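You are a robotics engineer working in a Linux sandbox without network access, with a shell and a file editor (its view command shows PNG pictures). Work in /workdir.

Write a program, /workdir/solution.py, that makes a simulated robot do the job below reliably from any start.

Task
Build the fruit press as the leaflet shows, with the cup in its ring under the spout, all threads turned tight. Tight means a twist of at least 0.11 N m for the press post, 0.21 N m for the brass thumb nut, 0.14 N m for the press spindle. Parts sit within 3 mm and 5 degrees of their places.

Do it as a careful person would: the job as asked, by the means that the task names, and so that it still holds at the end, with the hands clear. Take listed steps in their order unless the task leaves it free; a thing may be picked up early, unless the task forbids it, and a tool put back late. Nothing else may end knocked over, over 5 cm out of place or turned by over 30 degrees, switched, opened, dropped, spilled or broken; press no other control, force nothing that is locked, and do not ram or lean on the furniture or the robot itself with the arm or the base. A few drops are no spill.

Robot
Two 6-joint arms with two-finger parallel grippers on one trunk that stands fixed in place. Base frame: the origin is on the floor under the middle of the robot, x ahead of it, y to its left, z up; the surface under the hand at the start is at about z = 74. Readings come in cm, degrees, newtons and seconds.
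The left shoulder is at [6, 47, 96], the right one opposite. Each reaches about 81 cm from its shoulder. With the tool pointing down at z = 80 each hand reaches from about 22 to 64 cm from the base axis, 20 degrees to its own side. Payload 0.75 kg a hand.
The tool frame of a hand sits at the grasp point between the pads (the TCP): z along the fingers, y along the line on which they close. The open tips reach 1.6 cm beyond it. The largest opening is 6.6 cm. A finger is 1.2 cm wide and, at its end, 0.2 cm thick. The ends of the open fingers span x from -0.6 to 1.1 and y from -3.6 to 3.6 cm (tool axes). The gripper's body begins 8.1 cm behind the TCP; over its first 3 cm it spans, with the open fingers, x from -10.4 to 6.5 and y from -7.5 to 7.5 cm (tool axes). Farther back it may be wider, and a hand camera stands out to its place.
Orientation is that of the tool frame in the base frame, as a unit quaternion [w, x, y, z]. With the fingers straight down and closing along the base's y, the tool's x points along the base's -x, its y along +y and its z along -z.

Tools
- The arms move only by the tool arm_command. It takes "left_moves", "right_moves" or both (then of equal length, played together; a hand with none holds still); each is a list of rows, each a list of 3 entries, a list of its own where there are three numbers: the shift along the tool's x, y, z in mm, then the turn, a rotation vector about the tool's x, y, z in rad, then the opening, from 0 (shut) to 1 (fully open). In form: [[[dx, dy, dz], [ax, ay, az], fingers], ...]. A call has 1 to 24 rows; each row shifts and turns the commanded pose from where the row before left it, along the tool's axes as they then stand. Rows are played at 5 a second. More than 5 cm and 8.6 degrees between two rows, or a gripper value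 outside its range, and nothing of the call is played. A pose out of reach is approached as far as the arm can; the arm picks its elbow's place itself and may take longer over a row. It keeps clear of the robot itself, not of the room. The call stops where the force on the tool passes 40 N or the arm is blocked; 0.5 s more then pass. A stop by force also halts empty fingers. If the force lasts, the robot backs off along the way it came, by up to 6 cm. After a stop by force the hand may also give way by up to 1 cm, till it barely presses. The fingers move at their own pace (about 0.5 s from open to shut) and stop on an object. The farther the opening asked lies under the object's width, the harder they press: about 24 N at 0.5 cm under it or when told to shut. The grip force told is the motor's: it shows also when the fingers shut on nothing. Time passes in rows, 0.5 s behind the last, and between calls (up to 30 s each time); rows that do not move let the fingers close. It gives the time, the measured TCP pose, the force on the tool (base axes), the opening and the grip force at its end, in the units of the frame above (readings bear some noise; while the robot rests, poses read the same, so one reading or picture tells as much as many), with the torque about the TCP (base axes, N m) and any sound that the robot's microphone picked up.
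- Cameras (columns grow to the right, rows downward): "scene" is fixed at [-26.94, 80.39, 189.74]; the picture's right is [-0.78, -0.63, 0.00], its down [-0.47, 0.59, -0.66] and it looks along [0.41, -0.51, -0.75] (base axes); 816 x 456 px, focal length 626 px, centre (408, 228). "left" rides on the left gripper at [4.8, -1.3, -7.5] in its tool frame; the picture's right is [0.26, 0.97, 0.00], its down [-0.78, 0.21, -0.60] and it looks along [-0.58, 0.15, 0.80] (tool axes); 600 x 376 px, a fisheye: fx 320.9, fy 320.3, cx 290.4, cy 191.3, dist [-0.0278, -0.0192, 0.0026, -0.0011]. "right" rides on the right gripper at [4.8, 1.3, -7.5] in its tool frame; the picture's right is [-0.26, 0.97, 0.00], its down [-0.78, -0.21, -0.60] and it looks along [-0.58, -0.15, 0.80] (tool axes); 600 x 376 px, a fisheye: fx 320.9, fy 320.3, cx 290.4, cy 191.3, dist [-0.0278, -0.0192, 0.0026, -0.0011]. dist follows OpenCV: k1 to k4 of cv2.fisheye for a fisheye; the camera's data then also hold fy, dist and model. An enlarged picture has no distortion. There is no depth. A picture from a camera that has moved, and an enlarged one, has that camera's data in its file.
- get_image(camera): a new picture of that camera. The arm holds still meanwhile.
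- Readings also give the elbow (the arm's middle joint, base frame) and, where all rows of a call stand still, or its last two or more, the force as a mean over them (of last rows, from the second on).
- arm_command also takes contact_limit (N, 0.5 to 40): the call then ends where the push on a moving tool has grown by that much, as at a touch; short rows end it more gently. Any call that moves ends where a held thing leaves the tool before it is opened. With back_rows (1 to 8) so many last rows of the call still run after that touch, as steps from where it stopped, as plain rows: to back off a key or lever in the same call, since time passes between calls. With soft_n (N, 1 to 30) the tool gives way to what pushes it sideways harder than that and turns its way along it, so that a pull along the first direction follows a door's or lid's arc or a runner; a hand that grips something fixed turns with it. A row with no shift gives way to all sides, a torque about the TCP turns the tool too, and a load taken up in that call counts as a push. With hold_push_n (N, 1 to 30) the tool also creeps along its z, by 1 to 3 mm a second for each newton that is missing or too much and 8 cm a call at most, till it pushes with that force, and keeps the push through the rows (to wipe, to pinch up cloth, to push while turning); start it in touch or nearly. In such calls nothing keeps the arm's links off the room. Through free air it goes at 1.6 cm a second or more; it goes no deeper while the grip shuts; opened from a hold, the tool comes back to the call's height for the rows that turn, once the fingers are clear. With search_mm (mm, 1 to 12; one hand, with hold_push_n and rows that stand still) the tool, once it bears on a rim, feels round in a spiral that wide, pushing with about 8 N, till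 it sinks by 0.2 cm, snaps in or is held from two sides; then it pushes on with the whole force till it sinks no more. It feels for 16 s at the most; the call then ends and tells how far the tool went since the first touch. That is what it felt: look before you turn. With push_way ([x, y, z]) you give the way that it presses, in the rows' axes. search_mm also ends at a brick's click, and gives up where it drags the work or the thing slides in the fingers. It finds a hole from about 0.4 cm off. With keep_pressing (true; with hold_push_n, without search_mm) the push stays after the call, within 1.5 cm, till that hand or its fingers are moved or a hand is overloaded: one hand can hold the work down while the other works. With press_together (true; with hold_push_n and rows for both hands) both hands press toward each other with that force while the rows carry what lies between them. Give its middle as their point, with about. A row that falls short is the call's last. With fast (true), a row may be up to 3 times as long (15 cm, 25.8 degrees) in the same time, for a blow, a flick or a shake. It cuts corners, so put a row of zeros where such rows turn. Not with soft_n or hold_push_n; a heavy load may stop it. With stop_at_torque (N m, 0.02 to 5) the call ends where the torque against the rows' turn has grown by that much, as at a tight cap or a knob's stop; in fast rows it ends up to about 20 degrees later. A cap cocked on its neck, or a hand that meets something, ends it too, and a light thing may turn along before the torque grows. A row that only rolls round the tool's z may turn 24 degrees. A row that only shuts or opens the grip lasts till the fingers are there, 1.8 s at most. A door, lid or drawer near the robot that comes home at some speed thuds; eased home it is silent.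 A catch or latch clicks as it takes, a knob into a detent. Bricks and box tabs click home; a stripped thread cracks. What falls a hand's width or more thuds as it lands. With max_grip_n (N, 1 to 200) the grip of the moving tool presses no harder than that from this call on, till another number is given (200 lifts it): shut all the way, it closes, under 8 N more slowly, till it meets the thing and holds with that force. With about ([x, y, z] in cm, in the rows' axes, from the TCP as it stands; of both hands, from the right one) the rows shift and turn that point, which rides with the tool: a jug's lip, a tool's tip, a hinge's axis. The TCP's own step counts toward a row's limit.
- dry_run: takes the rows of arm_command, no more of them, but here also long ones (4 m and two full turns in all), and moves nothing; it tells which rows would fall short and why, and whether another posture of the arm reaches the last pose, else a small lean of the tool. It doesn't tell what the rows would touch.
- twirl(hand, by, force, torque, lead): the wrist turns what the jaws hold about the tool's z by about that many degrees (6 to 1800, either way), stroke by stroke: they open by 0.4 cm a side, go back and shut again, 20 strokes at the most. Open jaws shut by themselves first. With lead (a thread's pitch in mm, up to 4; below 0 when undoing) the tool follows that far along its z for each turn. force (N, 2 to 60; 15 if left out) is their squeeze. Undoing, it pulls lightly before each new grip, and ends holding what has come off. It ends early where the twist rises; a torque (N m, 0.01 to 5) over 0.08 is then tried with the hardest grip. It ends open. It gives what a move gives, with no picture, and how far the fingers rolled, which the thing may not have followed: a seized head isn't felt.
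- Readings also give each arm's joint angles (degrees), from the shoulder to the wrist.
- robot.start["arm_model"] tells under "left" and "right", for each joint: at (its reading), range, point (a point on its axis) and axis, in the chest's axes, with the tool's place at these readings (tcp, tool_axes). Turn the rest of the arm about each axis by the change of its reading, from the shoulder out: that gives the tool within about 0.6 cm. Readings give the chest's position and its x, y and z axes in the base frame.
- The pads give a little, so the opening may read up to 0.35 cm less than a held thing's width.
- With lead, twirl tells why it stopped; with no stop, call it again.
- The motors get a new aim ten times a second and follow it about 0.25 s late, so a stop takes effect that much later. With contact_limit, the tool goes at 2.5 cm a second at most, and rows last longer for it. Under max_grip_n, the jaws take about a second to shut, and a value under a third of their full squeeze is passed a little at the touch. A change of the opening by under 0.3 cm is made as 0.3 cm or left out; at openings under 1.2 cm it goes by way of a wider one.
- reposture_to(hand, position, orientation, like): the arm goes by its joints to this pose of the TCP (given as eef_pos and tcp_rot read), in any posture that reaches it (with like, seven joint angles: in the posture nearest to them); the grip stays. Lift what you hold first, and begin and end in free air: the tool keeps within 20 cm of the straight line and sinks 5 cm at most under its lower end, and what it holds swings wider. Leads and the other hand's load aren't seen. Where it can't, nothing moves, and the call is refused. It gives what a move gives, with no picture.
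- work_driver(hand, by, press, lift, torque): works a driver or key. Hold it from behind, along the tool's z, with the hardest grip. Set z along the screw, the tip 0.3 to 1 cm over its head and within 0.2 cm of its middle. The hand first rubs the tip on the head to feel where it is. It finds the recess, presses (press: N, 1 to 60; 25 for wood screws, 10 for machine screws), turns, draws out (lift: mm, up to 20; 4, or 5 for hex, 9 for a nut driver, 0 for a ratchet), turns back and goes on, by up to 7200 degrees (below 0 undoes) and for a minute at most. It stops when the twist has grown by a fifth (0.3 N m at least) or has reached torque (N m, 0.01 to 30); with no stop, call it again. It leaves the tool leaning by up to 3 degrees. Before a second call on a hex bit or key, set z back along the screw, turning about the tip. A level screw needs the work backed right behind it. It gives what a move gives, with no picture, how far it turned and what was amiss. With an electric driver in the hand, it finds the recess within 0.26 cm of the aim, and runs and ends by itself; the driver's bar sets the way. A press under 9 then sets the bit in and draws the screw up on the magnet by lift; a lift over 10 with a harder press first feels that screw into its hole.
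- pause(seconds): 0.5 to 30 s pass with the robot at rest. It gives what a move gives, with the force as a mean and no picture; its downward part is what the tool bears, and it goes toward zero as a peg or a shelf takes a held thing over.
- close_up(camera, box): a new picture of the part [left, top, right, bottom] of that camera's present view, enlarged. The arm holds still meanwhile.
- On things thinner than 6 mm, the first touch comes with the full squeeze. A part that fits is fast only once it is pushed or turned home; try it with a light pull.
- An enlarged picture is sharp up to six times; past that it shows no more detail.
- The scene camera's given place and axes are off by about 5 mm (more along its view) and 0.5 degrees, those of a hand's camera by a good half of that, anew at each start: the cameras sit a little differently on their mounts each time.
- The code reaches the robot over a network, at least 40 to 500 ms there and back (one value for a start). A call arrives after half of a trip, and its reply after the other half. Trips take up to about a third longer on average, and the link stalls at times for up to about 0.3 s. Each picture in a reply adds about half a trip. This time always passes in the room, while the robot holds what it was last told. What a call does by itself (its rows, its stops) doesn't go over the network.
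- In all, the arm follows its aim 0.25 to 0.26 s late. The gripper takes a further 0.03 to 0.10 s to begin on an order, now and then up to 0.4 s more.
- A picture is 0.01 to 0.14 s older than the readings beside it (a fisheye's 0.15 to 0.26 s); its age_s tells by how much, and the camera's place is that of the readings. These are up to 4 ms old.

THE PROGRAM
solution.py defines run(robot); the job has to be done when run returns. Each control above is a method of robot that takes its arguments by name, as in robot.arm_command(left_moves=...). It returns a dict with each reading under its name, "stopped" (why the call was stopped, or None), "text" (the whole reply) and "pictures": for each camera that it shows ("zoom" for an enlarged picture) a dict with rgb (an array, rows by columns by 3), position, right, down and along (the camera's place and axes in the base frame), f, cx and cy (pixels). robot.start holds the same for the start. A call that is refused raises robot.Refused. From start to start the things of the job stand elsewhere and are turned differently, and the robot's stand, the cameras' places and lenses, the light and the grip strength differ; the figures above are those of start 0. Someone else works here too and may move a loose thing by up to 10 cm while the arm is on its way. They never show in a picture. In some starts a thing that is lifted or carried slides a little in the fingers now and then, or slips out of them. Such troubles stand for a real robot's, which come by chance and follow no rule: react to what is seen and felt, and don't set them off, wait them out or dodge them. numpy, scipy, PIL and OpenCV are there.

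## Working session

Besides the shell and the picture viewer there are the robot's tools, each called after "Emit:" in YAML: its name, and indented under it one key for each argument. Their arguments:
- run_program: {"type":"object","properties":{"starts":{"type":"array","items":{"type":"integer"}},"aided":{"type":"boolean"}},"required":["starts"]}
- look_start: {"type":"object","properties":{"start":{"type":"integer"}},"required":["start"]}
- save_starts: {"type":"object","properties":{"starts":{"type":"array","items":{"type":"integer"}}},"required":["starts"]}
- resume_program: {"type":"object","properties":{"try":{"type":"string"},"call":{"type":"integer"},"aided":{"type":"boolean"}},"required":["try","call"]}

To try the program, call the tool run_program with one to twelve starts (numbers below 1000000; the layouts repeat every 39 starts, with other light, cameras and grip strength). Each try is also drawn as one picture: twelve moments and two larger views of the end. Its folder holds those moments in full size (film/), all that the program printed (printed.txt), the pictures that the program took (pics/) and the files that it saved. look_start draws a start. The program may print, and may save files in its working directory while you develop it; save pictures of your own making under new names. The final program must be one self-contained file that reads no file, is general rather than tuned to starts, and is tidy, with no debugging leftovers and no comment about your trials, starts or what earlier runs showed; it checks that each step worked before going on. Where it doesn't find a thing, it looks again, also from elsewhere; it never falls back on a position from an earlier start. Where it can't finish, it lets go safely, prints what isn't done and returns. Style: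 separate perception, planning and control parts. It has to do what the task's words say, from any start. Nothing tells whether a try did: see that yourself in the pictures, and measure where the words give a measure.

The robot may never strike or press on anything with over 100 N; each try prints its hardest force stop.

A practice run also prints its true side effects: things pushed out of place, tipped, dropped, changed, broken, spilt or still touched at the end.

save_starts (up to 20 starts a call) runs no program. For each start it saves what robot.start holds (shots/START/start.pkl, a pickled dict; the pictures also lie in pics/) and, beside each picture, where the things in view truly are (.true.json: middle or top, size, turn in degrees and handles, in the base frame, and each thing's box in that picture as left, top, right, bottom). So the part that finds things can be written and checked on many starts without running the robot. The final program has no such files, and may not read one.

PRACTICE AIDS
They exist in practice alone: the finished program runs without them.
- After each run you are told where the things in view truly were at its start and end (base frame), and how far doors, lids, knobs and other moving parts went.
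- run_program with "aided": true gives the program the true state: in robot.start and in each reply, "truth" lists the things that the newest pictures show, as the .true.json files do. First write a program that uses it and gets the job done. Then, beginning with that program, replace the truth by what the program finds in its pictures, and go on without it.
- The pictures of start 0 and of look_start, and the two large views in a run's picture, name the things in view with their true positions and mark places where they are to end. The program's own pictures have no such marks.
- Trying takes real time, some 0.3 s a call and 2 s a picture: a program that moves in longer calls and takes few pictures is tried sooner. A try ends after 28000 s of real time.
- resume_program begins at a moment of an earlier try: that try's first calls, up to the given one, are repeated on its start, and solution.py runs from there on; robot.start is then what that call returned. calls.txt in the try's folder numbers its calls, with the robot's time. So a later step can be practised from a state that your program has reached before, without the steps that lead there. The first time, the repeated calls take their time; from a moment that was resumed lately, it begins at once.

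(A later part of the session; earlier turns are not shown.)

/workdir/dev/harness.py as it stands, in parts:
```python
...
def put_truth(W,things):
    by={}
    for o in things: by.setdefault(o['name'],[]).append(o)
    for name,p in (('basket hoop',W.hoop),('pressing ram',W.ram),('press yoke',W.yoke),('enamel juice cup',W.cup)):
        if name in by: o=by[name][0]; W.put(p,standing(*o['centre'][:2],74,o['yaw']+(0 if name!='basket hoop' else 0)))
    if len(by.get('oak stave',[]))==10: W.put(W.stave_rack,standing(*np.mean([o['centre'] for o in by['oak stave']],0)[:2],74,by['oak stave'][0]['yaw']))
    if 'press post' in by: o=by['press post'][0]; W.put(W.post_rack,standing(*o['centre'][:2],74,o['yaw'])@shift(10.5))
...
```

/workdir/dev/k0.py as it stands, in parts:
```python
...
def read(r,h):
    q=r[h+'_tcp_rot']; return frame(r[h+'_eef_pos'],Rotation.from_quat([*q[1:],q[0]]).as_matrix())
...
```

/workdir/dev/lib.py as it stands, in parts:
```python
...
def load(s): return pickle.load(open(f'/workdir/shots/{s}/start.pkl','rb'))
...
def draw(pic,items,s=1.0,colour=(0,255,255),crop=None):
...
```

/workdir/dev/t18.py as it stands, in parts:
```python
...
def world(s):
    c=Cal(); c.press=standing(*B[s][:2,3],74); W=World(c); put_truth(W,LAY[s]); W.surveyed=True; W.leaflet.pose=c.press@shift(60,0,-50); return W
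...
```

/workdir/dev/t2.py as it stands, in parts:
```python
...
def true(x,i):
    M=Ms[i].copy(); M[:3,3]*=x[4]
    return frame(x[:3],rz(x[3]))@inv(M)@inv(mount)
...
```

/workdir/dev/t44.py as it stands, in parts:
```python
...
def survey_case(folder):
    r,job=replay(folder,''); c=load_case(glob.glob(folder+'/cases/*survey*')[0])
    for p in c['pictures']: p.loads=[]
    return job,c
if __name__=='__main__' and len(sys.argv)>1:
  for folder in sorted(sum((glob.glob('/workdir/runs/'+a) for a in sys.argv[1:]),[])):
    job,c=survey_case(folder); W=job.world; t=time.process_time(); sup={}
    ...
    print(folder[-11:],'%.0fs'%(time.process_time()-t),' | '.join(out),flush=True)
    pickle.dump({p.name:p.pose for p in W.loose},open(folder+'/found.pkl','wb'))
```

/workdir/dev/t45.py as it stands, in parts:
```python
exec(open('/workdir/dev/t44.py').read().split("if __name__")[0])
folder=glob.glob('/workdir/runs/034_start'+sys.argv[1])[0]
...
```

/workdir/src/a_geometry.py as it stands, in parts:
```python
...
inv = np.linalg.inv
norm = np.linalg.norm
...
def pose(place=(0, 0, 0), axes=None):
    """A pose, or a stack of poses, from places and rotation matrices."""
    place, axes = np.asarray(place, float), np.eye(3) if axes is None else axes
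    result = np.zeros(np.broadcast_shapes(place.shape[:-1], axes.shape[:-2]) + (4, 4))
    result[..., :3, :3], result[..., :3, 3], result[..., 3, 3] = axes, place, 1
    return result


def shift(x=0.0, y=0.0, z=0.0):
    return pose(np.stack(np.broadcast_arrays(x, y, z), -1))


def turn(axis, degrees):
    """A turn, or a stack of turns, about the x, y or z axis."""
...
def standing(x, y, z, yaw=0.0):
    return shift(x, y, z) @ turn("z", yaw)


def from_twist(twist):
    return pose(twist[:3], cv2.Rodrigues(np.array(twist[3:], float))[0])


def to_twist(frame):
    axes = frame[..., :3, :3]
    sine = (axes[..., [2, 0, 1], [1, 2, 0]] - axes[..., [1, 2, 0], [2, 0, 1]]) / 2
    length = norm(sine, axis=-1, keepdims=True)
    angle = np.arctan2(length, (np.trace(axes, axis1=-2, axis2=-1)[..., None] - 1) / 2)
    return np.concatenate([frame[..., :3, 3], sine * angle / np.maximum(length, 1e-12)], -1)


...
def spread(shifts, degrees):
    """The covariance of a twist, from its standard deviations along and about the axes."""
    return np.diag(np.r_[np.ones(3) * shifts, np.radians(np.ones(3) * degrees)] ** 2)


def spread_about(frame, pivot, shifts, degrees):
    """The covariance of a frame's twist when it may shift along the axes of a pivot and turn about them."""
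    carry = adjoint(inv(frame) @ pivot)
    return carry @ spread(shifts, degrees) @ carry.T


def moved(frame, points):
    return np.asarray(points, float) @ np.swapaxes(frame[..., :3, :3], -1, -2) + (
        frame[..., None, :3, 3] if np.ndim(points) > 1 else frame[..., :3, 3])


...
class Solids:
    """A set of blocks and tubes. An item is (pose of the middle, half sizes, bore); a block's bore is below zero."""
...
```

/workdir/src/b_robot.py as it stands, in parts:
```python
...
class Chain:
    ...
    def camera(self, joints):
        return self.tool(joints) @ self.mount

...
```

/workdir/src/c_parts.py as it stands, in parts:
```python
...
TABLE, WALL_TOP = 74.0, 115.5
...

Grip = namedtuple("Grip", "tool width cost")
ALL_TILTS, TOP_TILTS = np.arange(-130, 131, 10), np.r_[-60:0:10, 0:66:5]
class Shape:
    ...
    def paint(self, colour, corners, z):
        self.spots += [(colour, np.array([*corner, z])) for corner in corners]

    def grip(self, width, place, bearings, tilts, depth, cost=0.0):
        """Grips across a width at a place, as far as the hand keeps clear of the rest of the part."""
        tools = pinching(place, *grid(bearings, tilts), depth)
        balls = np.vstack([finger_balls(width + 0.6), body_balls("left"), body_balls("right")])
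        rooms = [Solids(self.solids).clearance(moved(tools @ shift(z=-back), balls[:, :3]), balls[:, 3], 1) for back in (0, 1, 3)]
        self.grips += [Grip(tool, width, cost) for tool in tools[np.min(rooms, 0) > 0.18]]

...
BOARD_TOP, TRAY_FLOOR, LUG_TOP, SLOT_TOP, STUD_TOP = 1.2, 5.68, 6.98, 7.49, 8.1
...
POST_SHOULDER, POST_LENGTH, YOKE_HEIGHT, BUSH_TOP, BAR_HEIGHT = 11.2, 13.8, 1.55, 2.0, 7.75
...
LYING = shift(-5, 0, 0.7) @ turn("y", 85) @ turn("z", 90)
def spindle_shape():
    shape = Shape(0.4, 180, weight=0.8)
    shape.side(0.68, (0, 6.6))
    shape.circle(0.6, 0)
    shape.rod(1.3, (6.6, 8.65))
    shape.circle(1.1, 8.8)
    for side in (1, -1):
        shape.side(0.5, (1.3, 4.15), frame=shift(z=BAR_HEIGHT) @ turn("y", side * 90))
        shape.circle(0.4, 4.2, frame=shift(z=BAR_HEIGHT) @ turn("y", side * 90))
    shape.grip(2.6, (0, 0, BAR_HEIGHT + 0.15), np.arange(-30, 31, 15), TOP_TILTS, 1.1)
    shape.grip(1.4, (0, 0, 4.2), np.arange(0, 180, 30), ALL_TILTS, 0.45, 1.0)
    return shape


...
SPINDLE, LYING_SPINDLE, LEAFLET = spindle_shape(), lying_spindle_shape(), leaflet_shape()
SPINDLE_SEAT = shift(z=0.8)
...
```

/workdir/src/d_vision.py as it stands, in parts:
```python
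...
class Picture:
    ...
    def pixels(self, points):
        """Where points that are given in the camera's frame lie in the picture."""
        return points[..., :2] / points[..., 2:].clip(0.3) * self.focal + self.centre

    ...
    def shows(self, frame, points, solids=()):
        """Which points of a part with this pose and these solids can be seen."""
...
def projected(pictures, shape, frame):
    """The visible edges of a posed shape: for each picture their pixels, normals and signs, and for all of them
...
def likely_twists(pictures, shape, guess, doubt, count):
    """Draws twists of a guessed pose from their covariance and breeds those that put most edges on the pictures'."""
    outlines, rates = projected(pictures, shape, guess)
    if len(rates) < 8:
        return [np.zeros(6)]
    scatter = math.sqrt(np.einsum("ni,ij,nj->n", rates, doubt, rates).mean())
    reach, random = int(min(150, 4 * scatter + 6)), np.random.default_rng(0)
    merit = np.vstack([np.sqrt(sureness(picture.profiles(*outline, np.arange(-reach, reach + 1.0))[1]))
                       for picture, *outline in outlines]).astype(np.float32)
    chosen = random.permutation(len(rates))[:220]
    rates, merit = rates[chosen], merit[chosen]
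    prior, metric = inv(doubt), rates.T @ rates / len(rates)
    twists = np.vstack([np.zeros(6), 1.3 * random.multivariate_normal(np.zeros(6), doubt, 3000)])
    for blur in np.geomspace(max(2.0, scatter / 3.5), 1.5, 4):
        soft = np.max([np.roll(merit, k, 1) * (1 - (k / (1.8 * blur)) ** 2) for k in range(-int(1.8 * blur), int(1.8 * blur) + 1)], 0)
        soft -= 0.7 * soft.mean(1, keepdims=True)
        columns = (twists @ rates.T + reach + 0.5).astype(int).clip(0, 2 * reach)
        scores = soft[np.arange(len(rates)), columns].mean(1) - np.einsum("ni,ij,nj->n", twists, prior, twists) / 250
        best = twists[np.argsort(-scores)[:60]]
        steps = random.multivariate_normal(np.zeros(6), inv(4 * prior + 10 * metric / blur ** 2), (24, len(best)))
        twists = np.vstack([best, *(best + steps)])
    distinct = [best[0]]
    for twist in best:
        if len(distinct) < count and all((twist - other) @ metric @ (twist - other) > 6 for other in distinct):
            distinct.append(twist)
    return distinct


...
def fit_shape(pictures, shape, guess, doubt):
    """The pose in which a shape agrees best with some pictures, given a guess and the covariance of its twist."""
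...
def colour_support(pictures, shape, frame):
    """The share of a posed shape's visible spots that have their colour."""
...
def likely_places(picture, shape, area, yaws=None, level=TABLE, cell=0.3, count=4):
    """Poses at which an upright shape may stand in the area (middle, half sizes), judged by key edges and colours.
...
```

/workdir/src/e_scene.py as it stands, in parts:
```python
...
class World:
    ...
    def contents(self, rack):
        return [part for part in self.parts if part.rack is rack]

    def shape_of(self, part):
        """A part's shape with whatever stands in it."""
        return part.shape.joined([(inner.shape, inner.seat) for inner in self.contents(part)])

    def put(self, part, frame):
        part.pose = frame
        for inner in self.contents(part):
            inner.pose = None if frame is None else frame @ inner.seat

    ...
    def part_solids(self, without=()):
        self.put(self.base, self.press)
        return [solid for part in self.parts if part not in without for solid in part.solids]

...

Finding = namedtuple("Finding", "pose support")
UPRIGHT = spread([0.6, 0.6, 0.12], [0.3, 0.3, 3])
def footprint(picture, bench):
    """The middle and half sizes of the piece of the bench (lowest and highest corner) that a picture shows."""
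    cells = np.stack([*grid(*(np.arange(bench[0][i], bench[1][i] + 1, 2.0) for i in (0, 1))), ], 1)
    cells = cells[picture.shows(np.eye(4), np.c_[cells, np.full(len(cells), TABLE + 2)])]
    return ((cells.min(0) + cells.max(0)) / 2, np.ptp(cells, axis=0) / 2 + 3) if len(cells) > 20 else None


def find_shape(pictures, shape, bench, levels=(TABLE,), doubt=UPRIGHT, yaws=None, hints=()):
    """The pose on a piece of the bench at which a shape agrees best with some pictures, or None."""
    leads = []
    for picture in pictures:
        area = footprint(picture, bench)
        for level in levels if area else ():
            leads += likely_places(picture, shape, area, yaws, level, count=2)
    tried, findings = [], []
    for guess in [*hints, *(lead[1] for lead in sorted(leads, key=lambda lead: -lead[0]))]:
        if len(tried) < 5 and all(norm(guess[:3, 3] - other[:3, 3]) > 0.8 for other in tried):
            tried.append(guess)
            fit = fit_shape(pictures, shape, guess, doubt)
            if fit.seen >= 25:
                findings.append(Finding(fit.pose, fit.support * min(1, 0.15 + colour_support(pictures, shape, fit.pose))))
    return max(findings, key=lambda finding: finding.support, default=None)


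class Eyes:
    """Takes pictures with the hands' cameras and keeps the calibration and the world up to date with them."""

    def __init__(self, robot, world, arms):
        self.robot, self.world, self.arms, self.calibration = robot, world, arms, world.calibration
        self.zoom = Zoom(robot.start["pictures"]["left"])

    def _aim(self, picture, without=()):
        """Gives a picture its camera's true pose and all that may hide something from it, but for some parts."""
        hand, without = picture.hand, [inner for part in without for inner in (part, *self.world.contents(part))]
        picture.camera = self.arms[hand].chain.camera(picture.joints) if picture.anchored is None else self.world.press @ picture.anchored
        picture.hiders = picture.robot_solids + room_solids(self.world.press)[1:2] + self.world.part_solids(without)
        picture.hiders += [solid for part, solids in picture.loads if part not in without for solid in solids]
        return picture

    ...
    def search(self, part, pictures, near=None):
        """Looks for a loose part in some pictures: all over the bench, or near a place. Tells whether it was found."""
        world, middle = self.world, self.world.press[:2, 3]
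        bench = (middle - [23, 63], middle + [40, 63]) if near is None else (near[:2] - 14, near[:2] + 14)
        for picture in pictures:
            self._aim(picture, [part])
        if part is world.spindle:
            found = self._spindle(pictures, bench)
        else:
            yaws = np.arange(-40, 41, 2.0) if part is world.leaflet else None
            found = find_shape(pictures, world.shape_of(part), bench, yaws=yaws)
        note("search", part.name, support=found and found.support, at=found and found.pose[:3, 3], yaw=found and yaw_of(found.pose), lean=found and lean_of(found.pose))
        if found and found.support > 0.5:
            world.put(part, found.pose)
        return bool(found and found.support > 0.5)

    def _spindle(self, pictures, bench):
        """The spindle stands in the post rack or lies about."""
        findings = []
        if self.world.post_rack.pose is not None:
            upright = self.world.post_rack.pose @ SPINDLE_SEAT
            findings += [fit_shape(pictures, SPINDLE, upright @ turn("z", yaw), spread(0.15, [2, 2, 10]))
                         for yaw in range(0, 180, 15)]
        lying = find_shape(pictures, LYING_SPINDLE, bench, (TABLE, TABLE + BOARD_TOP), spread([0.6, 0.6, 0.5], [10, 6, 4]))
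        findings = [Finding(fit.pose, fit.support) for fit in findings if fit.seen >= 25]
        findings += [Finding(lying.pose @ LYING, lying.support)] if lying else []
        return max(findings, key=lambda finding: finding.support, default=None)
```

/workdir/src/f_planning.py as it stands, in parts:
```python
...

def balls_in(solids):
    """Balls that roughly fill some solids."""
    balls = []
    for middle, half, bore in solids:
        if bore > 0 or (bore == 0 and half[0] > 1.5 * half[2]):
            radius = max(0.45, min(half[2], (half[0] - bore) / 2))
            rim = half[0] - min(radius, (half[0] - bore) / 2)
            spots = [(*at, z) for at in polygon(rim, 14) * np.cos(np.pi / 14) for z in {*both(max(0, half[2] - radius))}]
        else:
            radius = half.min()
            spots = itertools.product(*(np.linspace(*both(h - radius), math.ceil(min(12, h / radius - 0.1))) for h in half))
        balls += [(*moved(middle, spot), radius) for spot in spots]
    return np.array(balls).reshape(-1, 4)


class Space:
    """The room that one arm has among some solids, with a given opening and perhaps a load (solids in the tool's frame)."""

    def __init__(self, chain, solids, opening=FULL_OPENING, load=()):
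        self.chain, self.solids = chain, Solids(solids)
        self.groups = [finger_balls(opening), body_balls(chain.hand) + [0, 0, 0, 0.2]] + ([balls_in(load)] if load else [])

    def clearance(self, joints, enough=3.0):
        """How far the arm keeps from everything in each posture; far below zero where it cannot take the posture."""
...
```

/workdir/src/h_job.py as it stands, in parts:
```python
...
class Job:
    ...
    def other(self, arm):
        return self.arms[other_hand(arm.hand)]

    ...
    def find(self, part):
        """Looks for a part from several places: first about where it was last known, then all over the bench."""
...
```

View /tmp/m.png

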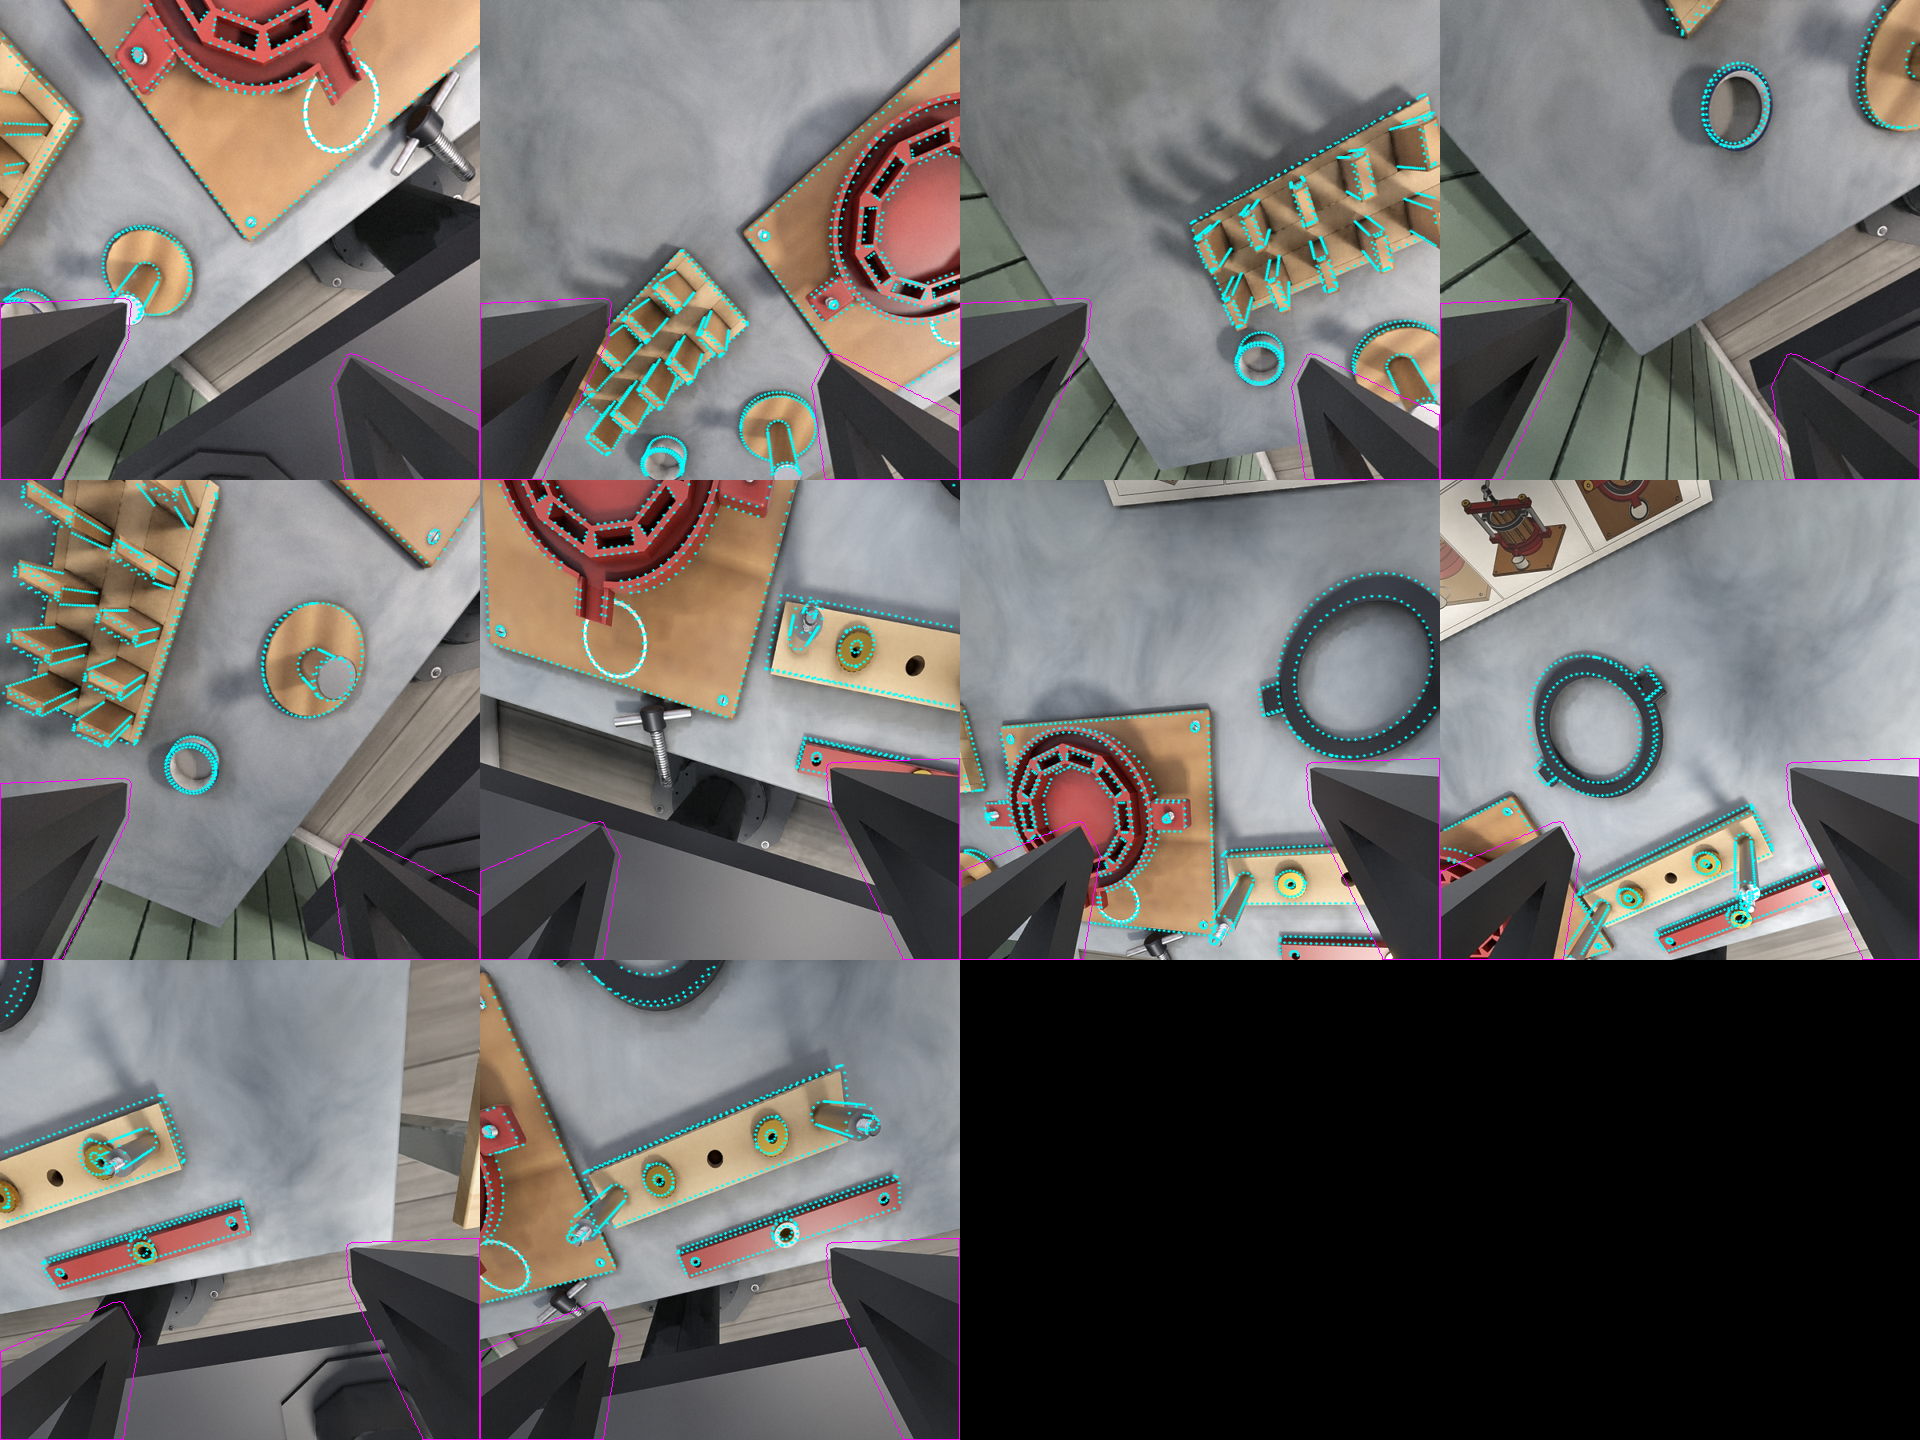

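```bash
cd /workdir; export OMP_NUM_THREADS=1 OPENBLAS_NUM_THREADS=1; python - <<'E'
import re
p='src/e_scene.py'; s=open(p).read()
a=s.index('def find_shape('); b=s.index('class Eyes:')
s=s[:a]+'''def finding_in(picture, shape, guess, doubt):
    """How well a shape, fitted near a guess, agrees with the edges and colours of one picture."""
    fit = fit_shape([picture], shape, guess, doubt)
    share = fit.seen / len(shape.edges)
    return Finding(fit.pose, fit.support * min(1, 0.15 + colour_support([picture], shape, fit.pose)), share * (fit.seen >= 20))


def confirmed(pictures, shape, guess, doubt):
    """Fits a shape in each picture by itself, as the cameras' poses disagree a little, and blends what they find."""
    findings = [finding_in(picture, shape, guess, doubt) for picture in pictures]
    supports, shares = np.array([finding[1:] for finding in findings]).T
    weights = shares * supports ** 4 + 1e-9
    twist = weights @ to_twist(inv(guess) @ np.array([finding.pose for finding in findings])) / weights.sum()
    return Finding(guess @ from_twist(twist), shares ** 2 @ supports / ((shares ** 2).sum() + 0.02), shares.sum())


def find_shape(pictures, shape, bench, taken=(), levels=(TABLE,), doubt=UPRIGHT, yaws=None):
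    """The pose on a piece of the bench, clear of some solids, at which a shape agrees best with some pictures."""
    leads, taken, balls = [], Solids(taken), balls_in(shape.solids)
    for picture in pictures:
        area = footprint(picture, bench)
        for level in levels if area else ():
            leads += [(*lead, picture) for lead in likely_places(picture, shape, area, yaws, level, count=3)]
    leads = [lead for lead in leads if taken.clearance(moved(lead[1], balls[:, :3])[None], balls[:, 3], 1) > -1.3]
    findings = [finding_in(picture, shape, guess, doubt) for _, guess, picture in sorted(leads, key=lambda lead: -lead[0])[:10]]
    distinct = []
    for finding in sorted(findings, key=lambda finding: -finding.support * finding.share / (finding.share + 0.1)):
        if len(distinct) < 3 and all(norm(finding.pose[:3, 3] - other[:3, 3]) > 1.5 for other in distinct):
            distinct.append(finding.pose)
    return max((confirmed(pictures, shape, guess, doubt) for guess in distinct), key=lambda found: found.support, default=None)


'''+s[b:]
s=s.replace('Finding = namedtuple("Finding", "pose support")','Finding = namedtuple("Finding", "pose support share")')
s=s.replace('''            found = self._spindle(pictures, bench)
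''','''            found = self._spindle(pictures, bench, taken)
''').replace("found = find_shape(pictures, world.shape_of(part), bench, yaws=yaws)","found = find_shape(pictures, world.shape_of(part), bench, taken, yaws=yaws)")
s=s.replace('''        for picture in pictures:
            self._aim(picture, [part])
        if part is''','''        pictures, taken = [self._aim(picture, [part]) for picture in pictures], world.part_solids([part, *world.contents(part)])
        if part is''')
a=s.index('    def _spindle(')
s=s[:a]+'''    def _spindle(self, pictures, bench, taken):
        """The spindle stands in the post rack or lies about."""
        lying = find_shape(pictures, LYING_SPINDLE, bench, taken, (TABLE, TABLE + BOARD_TOP), spread([0.6, 0.6, 0.5], [10, 6, 4]))
        findings = [lying._replace(pose=lying.pose @ LYING)] if lying else []
        if self.world.post_rack.pose is not None:
            upright, doubt = self.world.post_rack.pose @ SPINDLE_SEAT, spread([0.4, 0.4, 0.15], [1, 1, 10])
            picture = max(pictures, key=lambda picture: picture.shows(upright, SPINDLE.edges[:, :3]).sum())
            turned = [finding_in(picture, SPINDLE, upright @ turn("z", yaw), doubt) for yaw in range(0, 180, 20)]
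            findings.append(confirmed(pictures, SPINDLE, max(turned, key=lambda found: found.support).pose, doubt))
        return max(findings, key=lambda found: found.support, default=None)


'''
open(p,'w').write(s)
p='src/f_planning.py'; s=open(p).read()
a=s.index('def balls_in('); b=s.index('class Space:'); fn=s[a:b]; s=s[:a]+s[b:]; open(p,'w').write(s)
p='src/c_parts.py'; s=open(p).read()
s=s.replace('Grip = namedtuple("Grip"',fn+'Grip = namedtuple("Grip"')
s=s.replace('''    shape.grip(2.6, (0, 0, BAR_HEIGHT + 0.15)''','''    shape.paint("dark", [(0, 0)], 8.8)
    shape.grip(2.6, (0, 0, BAR_HEIGHT + 0.15)''')
open(p,'w').write(s)
p='src/d_vision.py'; s=open(p).read()
s=s.replace('''    outlines, rates = projected(pictures, shape, guess)
    if len(rates) < 8:
        return [np.zeros(6)]''','''    outlines, rates = projected(pictures, shape, guess)
    if len(rates) < 8:
        return [np.zeros(6)]''')
open(p,'w').write(s)
E
(python dev/t44.py 034_start{0,3,7,8,11,12} > /tmp/a.txt 2>&1 &  python dev/t44.py 034_start{16,19,25,29,36,38} > /tmp/b.txt 2>&1; wait); cat /tmp/a.txt /tmp/b.txt
```

```text
/034_start0 22s stave  0.70 e0.2 | post r 0.83 e0.2 | hoop 0.60 e0.2 | ram 0.68 e0.2 | yoke 0.71 e0.2 | cup 0.56 e0.2 | leafle 0.89 @65,-10 | spindl 0.56 @50,-2
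034_start11 20s stave  0.69 e0.4 | post r 0.72 e0.2 | hoop 0.53 e0.2 | ram 0.65 e0.5 | yoke 0.48 NONE | cup 0.61 e0.5 | leafle 0.00 NONE | spindl 0.43 NONE
034_start12 19s stave  0.73 e1.1 BAD | post r 0.80 e0.6 | hoop 0.69 e0.5 | ram 0.72 e1.1 BAD | yoke 0.68 e0.5 | cup 0.55 e1.2 BAD | leafle 0.89 @64,-17 | spindl 0.64 @47,-40
/034_start3 19s stave  0.77 e0.5 | post r 0.73 e0.6 | hoop 0.57 e0.6 | ram 0.77 e0.4 | yoke 0.71 e0.5 | cup 0.51 e0.8 BAD | leafle 0.62 @66,-10 | spindl 0.49 NONE
/034_start7 20s stave  0.77 e0.3 | post r 0.73 e0.3 | hoop 0.53 e0.4 | ram 0.71 e0.4 | yoke 0.70 e0.2 | cup 0.71 e0.3 | leafle 0.90 @63,-26 | spindl 0.52 @16,42
/034_start8 21s stave  0.71 e0.4 | post r 0.77 e0.4 | hoop 0.48 NONE | ram 0.74 e0.6 | yoke 0.74 e0.3 | cup 0.66 e0.5 | leafle 0.54 @76,-19 | spindl 0.55 @46,-50
034_start16 22s stave  0.72 e0.8 BAD | post r 0.71 e0.6 | hoop 0.56 e0.7 | ram 0.70 e0.9 BAD | yoke 0.64 e0.7 | cup 0.55 e0.7 | leafle 0.89 @73,-16 | spindl 0.70 @48,-24
034_start19 21s stave  0.77 e0.2 | post r 0.76 e0.5 | hoop 0.68 e0.5 | ram 0.77 e0.3 | yoke 0.66 e0.7 | cup 0.89 e0.6 | leafle 0.87 @75,-23 | spindl 0.57 @68,-47
034_start25 19s stave  0.77 e0.2 | post r 0.81 e0.3 | hoop 0.67 e0.4 | ram 0.73 e0.4 | yoke 0.83 e0.2 | cup 0.68 e0.4 | leafle 0.51 @73,4 | spindl 0.53 @26,6
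034_start29 20s stave  0.73 e0.2 | post r 0.79 e0.5 | hoop 0.63 e0.6 | ram 0.68 e0.5 | yoke 0.70 e0.6 | cup 0.55 e0.3 | leafle 0.70 @71,-15 | spindl 0.58 @20,2
034_start36 21s stave  0.71 e0.2 | post r 0.72 e0.2 | hoop 0.73 e0.3 | ram 0.72 e0.2 | yoke 0.74 e0.3 | cup 0.57 e0.3 | leafle 0.70 @65,-24 | spindl 0.51 @32,-42
034_start38 20s stave  0.76 e0.4 | post r 0.73 e0.3 | hoop 0.67 e0.3 | ram 0.74 e0.4 | yoke 0.74 e0.3 | cup 0.57 e0.4 | leafle 0.77 @82,-6 | spindl 0.54 @44,-37
```

```bash
cd /workdir; export OMP_NUM_THREADS=1 OPENBLAS_NUM_THREADS=1; cat > dev/t46.py <<'E'
exec(open('/workdir/dev/t44.py').read().split("if __name__")[0])
name=sys.argv[1]; ims=[]
for folder in sorted(sum((glob.glob('/workdir/runs/'+a) for a in sys.argv[2:]),[])):
    job,c=survey_case(folder); W=job.world; F=pickle.load(open(folder+'/found.pkl','rb'))
    for p in W.loose: W.put(p,F[p.name])
    part=[p for p in W.loose if p.name==name][0]
    if part.pose is None: put_truth(W,c['truth'])
    if part.pose is None: continue
    shape=W.shape_of(part)
    pics=sorted([job.eyes._aim(p,[part]) for p in c['pictures']],key=lambda p:-p.shows(part.pose,shape.edges[:,:3],shape.solids).sum())[:2]
    for p in pics:
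        f=fit_shape([p],shape,part.pose,UPRIGHT)
        im=draw(p,[(shape,f.pose)],1.5,crop=300).copy(); cv2.putText(im,'%s s%.2f c%.2f n%d'%(folder.split('start')[1],f.support,colour_support([p],shape,f.pose),f.seen),(3,15),0,0.5,(255,255,0),1); ims.append(im if im.shape[0]==300 else np.zeros((300,300,3),np.uint8))
while len(ims)%6: ims.append(ims[0]*0)
cv2.imwrite('/tmp/m.png',np.vstack([np.hstack(ims[i:i+6]) for i in range(0,len(ims),6)])[...,::-1])
E
python dev/t46.py spindle '034_*'
```

```text
(no output)
```

View /tmp/m.png

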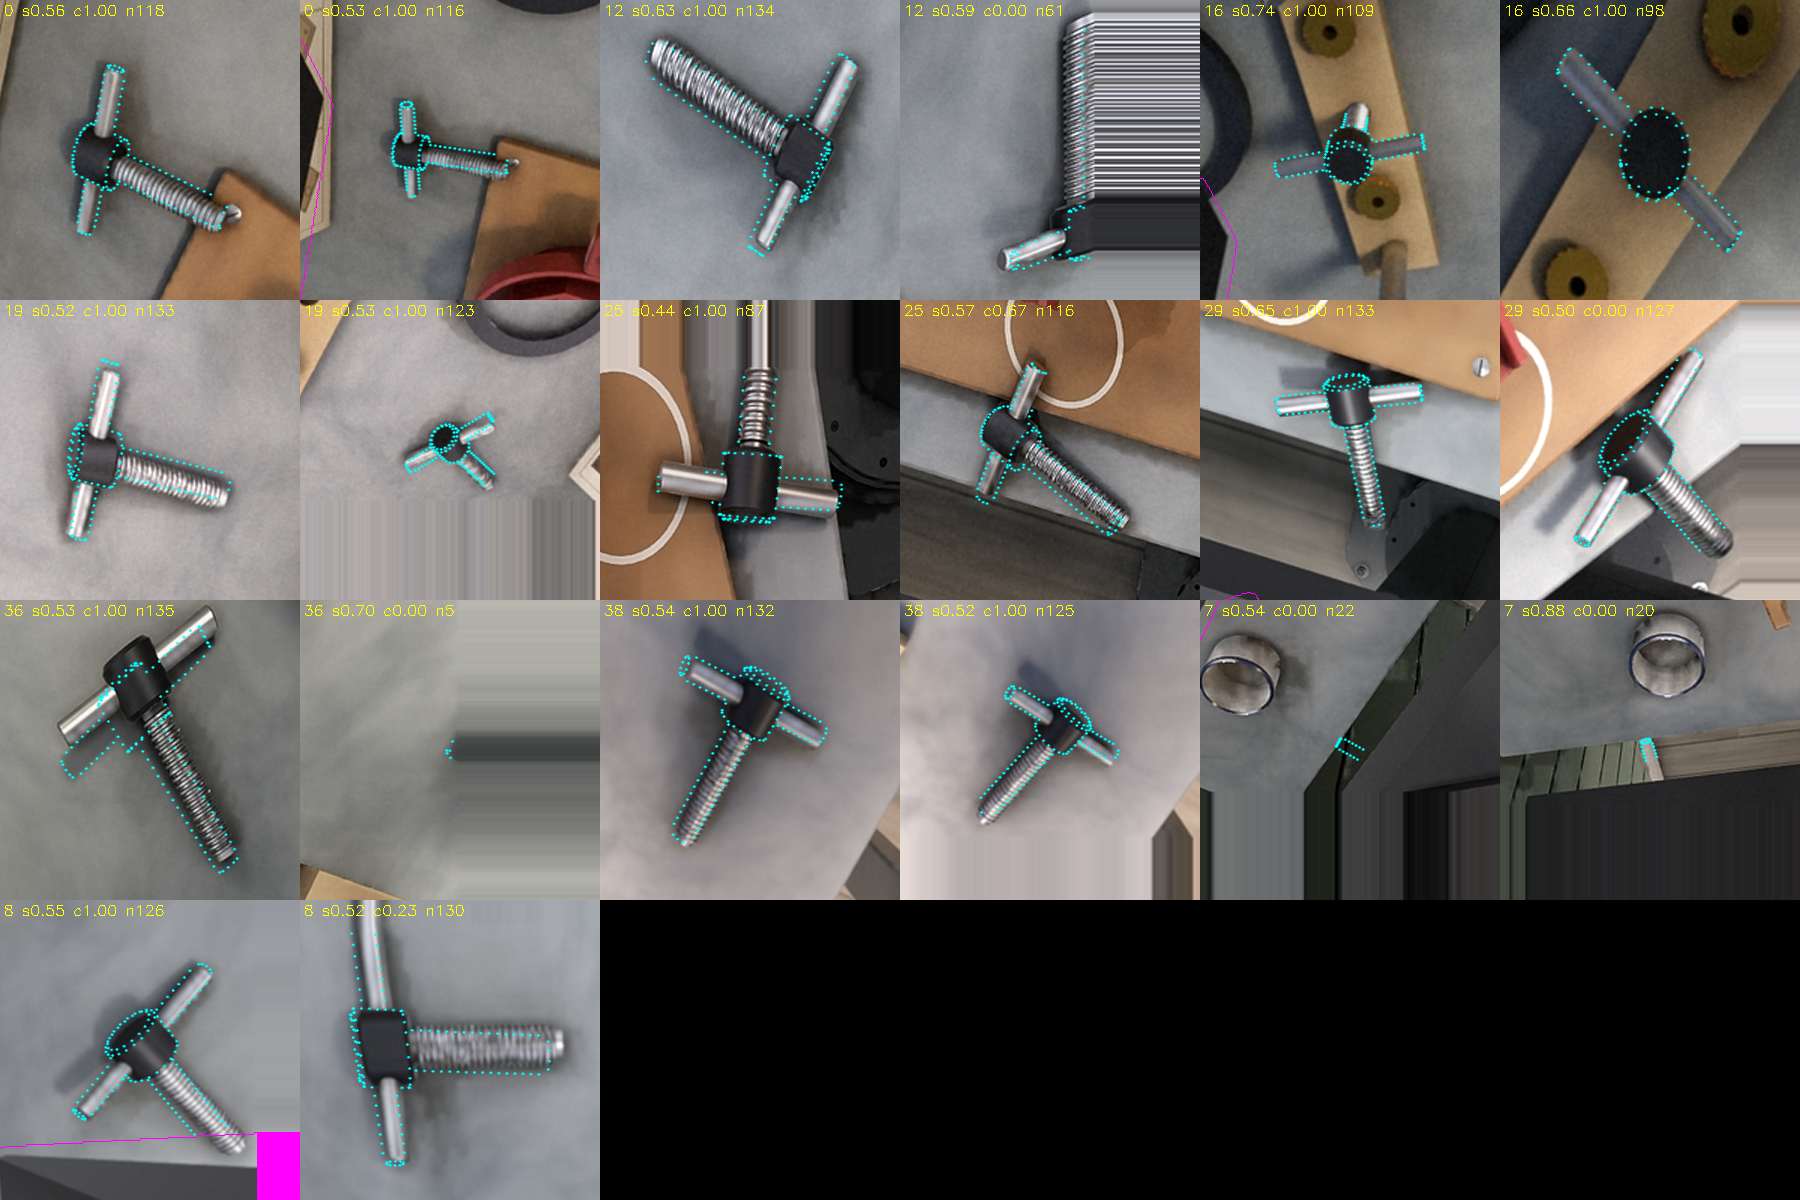

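```bash
cd /workdir; export OMP_NUM_THREADS=1 OPENBLAS_NUM_THREADS=1; cat > dev/t47.py <<'E'
exec(open('/workdir/dev/t44.py').read().split("if __name__")[0])
ims=[]
for s,k in ((12,0),(19,0),(36,0),(29,0),(29,1),(8,0)):
    folder='/workdir/runs/034_start%d'%s
    job,c=survey_case(folder); W=job.world; F=pickle.load(open(folder+'/found.pkl','rb'))
    for p in W.loose: W.put(p,F[p.name])
    part=W.spindle; shape=SPINDLE
    p=sorted([job.eyes._aim(p,[part]) for p in c['pictures']],key=lambda p:-p.shows(part.pose,shape.edges[:,:3],shape.solids).sum())[k]
    g=part.pose
    for it in range(2): f=fit_shape([p],shape,g,spread_about(g,g@shift(z=6),0.5,[6,6,15])); g=f.pose
    print(s,f.support,moved(g,[(0,0,0),(0,0,7.75),(4,0,7.75),(-4,0,7.75)])[:,2]-74)
    im=draw(p,[(shape,f.pose)],3.5,crop=640).copy(); ims.append(im)
cv2.imwrite('/tmp/m.png',np.vstack([np.hstack(ims[i:i+3]) for i in range(0,len(ims),3)])[...,::-1])
E
python dev/t47.py; grep -h -i spindle shots/*/pics/*.true.json | head -3; python - <<'E'
import json,glob
for f in sorted(glob.glob('/workdir/shots/*/pics/*.true.json')):
    t=json.load(open(f)); t=t['things'] if isinstance(t,dict) else t
    for o in t:
        if 'spindle' in o['name']: print(f[15:],o)
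E
```

```text
12 0.6363348952896389 [0.58 1.63 1.42 1.84]
19 0.5255245235902635 [2.15 1.55 1.48 1.61]
36 0.5330491004727257 [-0.28  0.84  1.    0.67]
29 0.6483869441714671 [-1.2   0.66  1.17  0.14]
29 0.6337473583081593 [-1.1   1.33  2.01  0.65]
8 0.5750106730985045 [-0.32  1.74  2.3   1.18]
```

View /tmp/m.png

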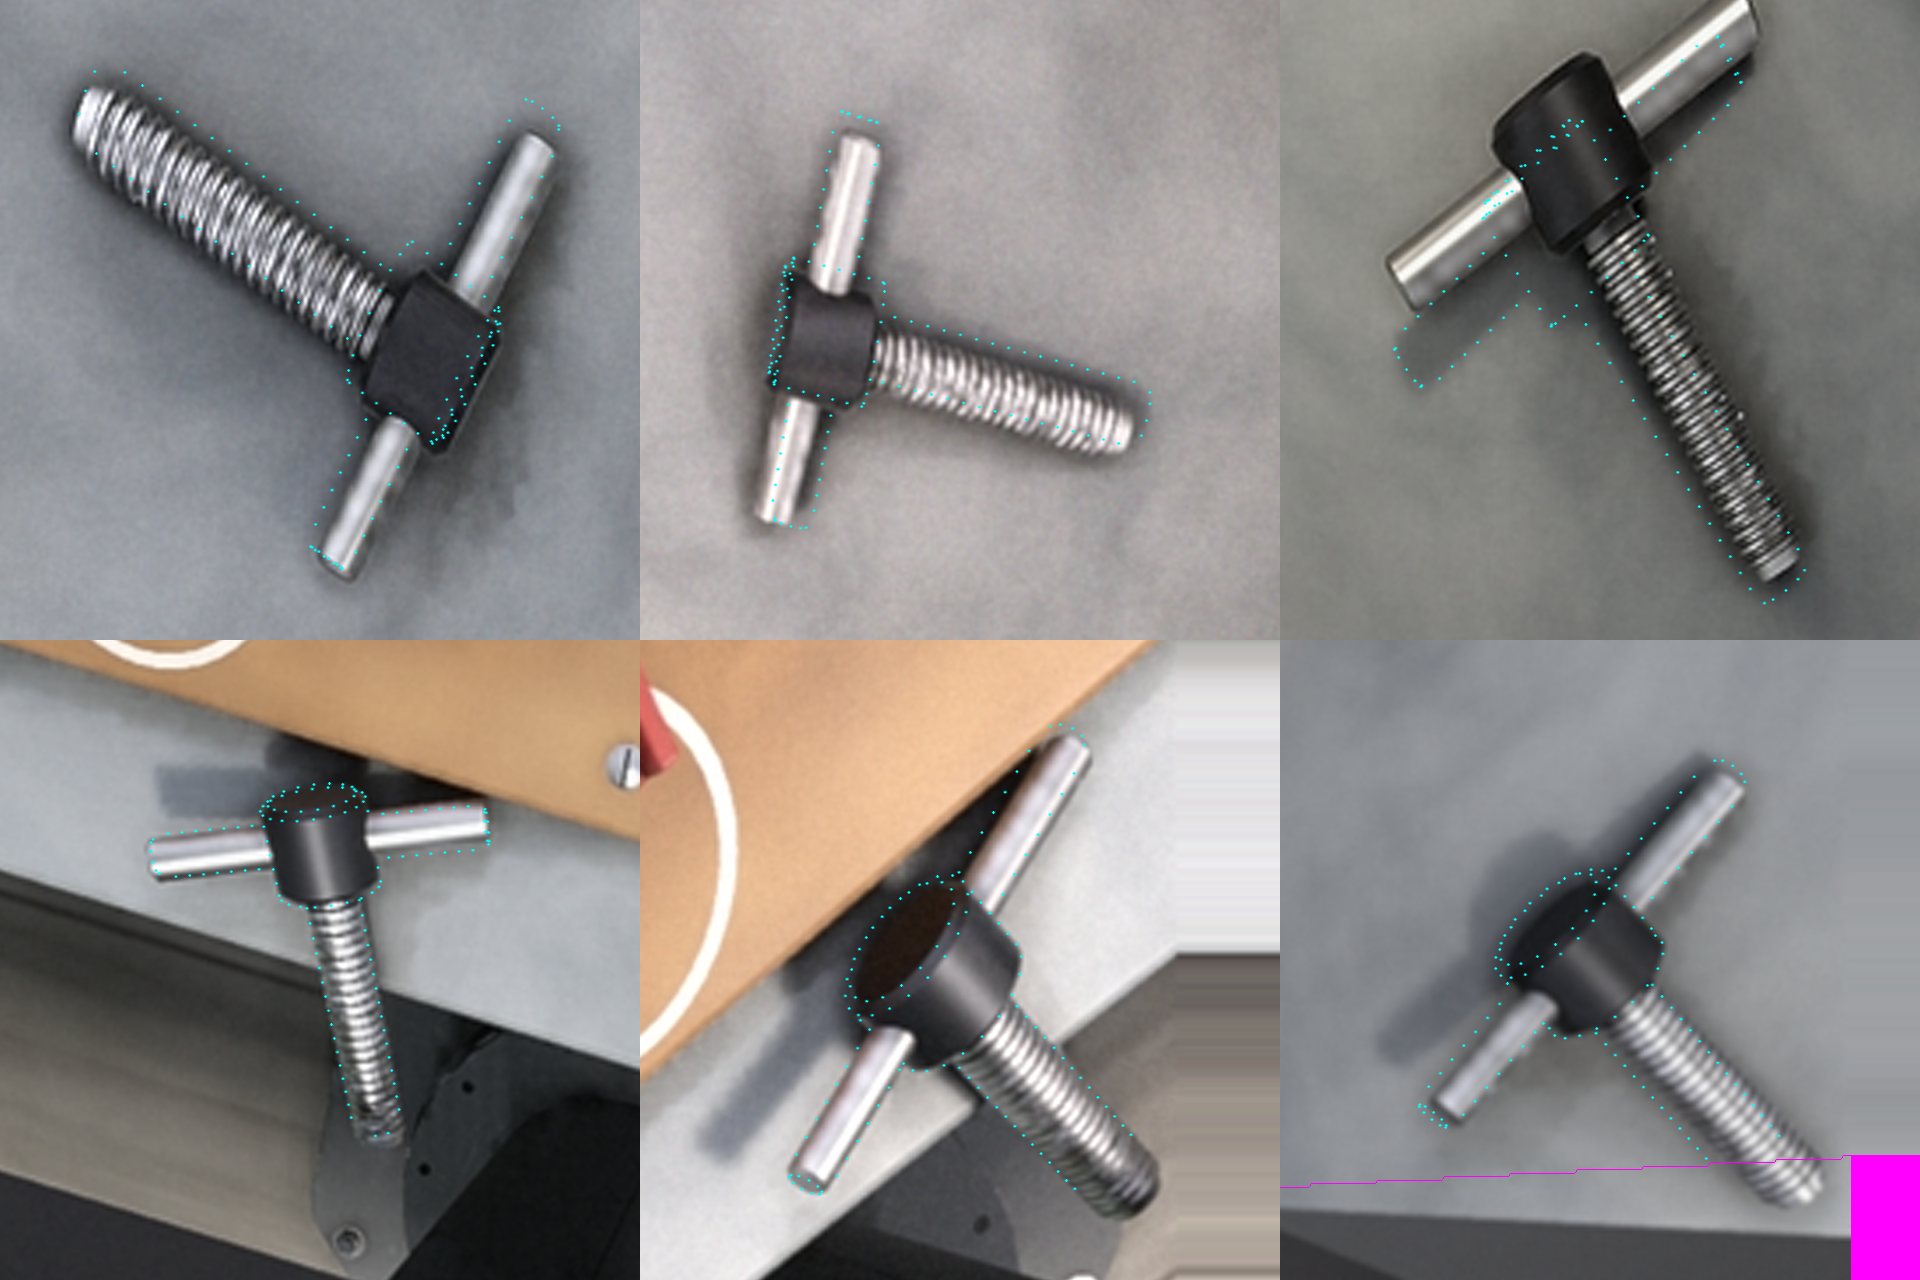

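```bash
cd /workdir; export OMP_NUM_THREADS=1 OPENBLAS_NUM_THREADS=1; cat > dev/t48.py <<'E'
exec(open('/workdir/dev/t44.py').read().split("if __name__")[0])
ims=[]
for s,k in ((12,0),(19,0),(36,0),(38,0),(29,0),(29,1)):
    folder='/workdir/runs/034_start%d'%s
    job,c=survey_case(folder); W=job.world; F=pickle.load(open(folder+'/found.pkl','rb'))
    for p in W.loose: W.put(p,F[p.name])
    part=W.spindle; shape=SPINDLE
    p=sorted([job.eyes._aim(p,[part]) for p in c['pictures']],key=lambda p:-p.shows(part.pose,shape.edges[:,:3],shape.solids).sum())[k]
    g=part.pose; yaw=math.degrees(math.atan2(g[1,2],g[0,2])); G=standing(*moved(g,(0,0,5))[:2],74,yaw)@LYING
    S=55; u,v=np.meshgrid((np.arange(640)-320)/S,(np.arange(640)-60)/S)
    at=p.pixels(moved(inv(p.camera)@G,np.stack([u,0*u,v],-1).reshape(-1,3))).reshape(640,640,2).astype(np.float32)
    im=cv2.remap(p.rgb,at,None,cv2.INTER_CUBIC)
    for i in range(-5,6):
        for j in range(-1,11): cv2.drawMarker(im,(320+i*S,60+j*S),(255,255,0),0,6)
    print(s,moved(inv(G),p.camera[:3,3])); ims.append(im)
cv2.imwrite('/tmp/m.png',np.vstack([np.hstack(ims[i:i+3]) for i in range(0,len(ims),3)])[...,::-1])
E
python dev/t48.py
```

```text
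12 [-1.35 40.54 10.59]
19 [-2.6  39.6  16.24]
36 [-2.92 41.02  5.69]
38 [ 7.24 40.27 11.91]
29 [-13.41  39.86  13.35]
29 [ 9.06 39.22 24.9 ]
```

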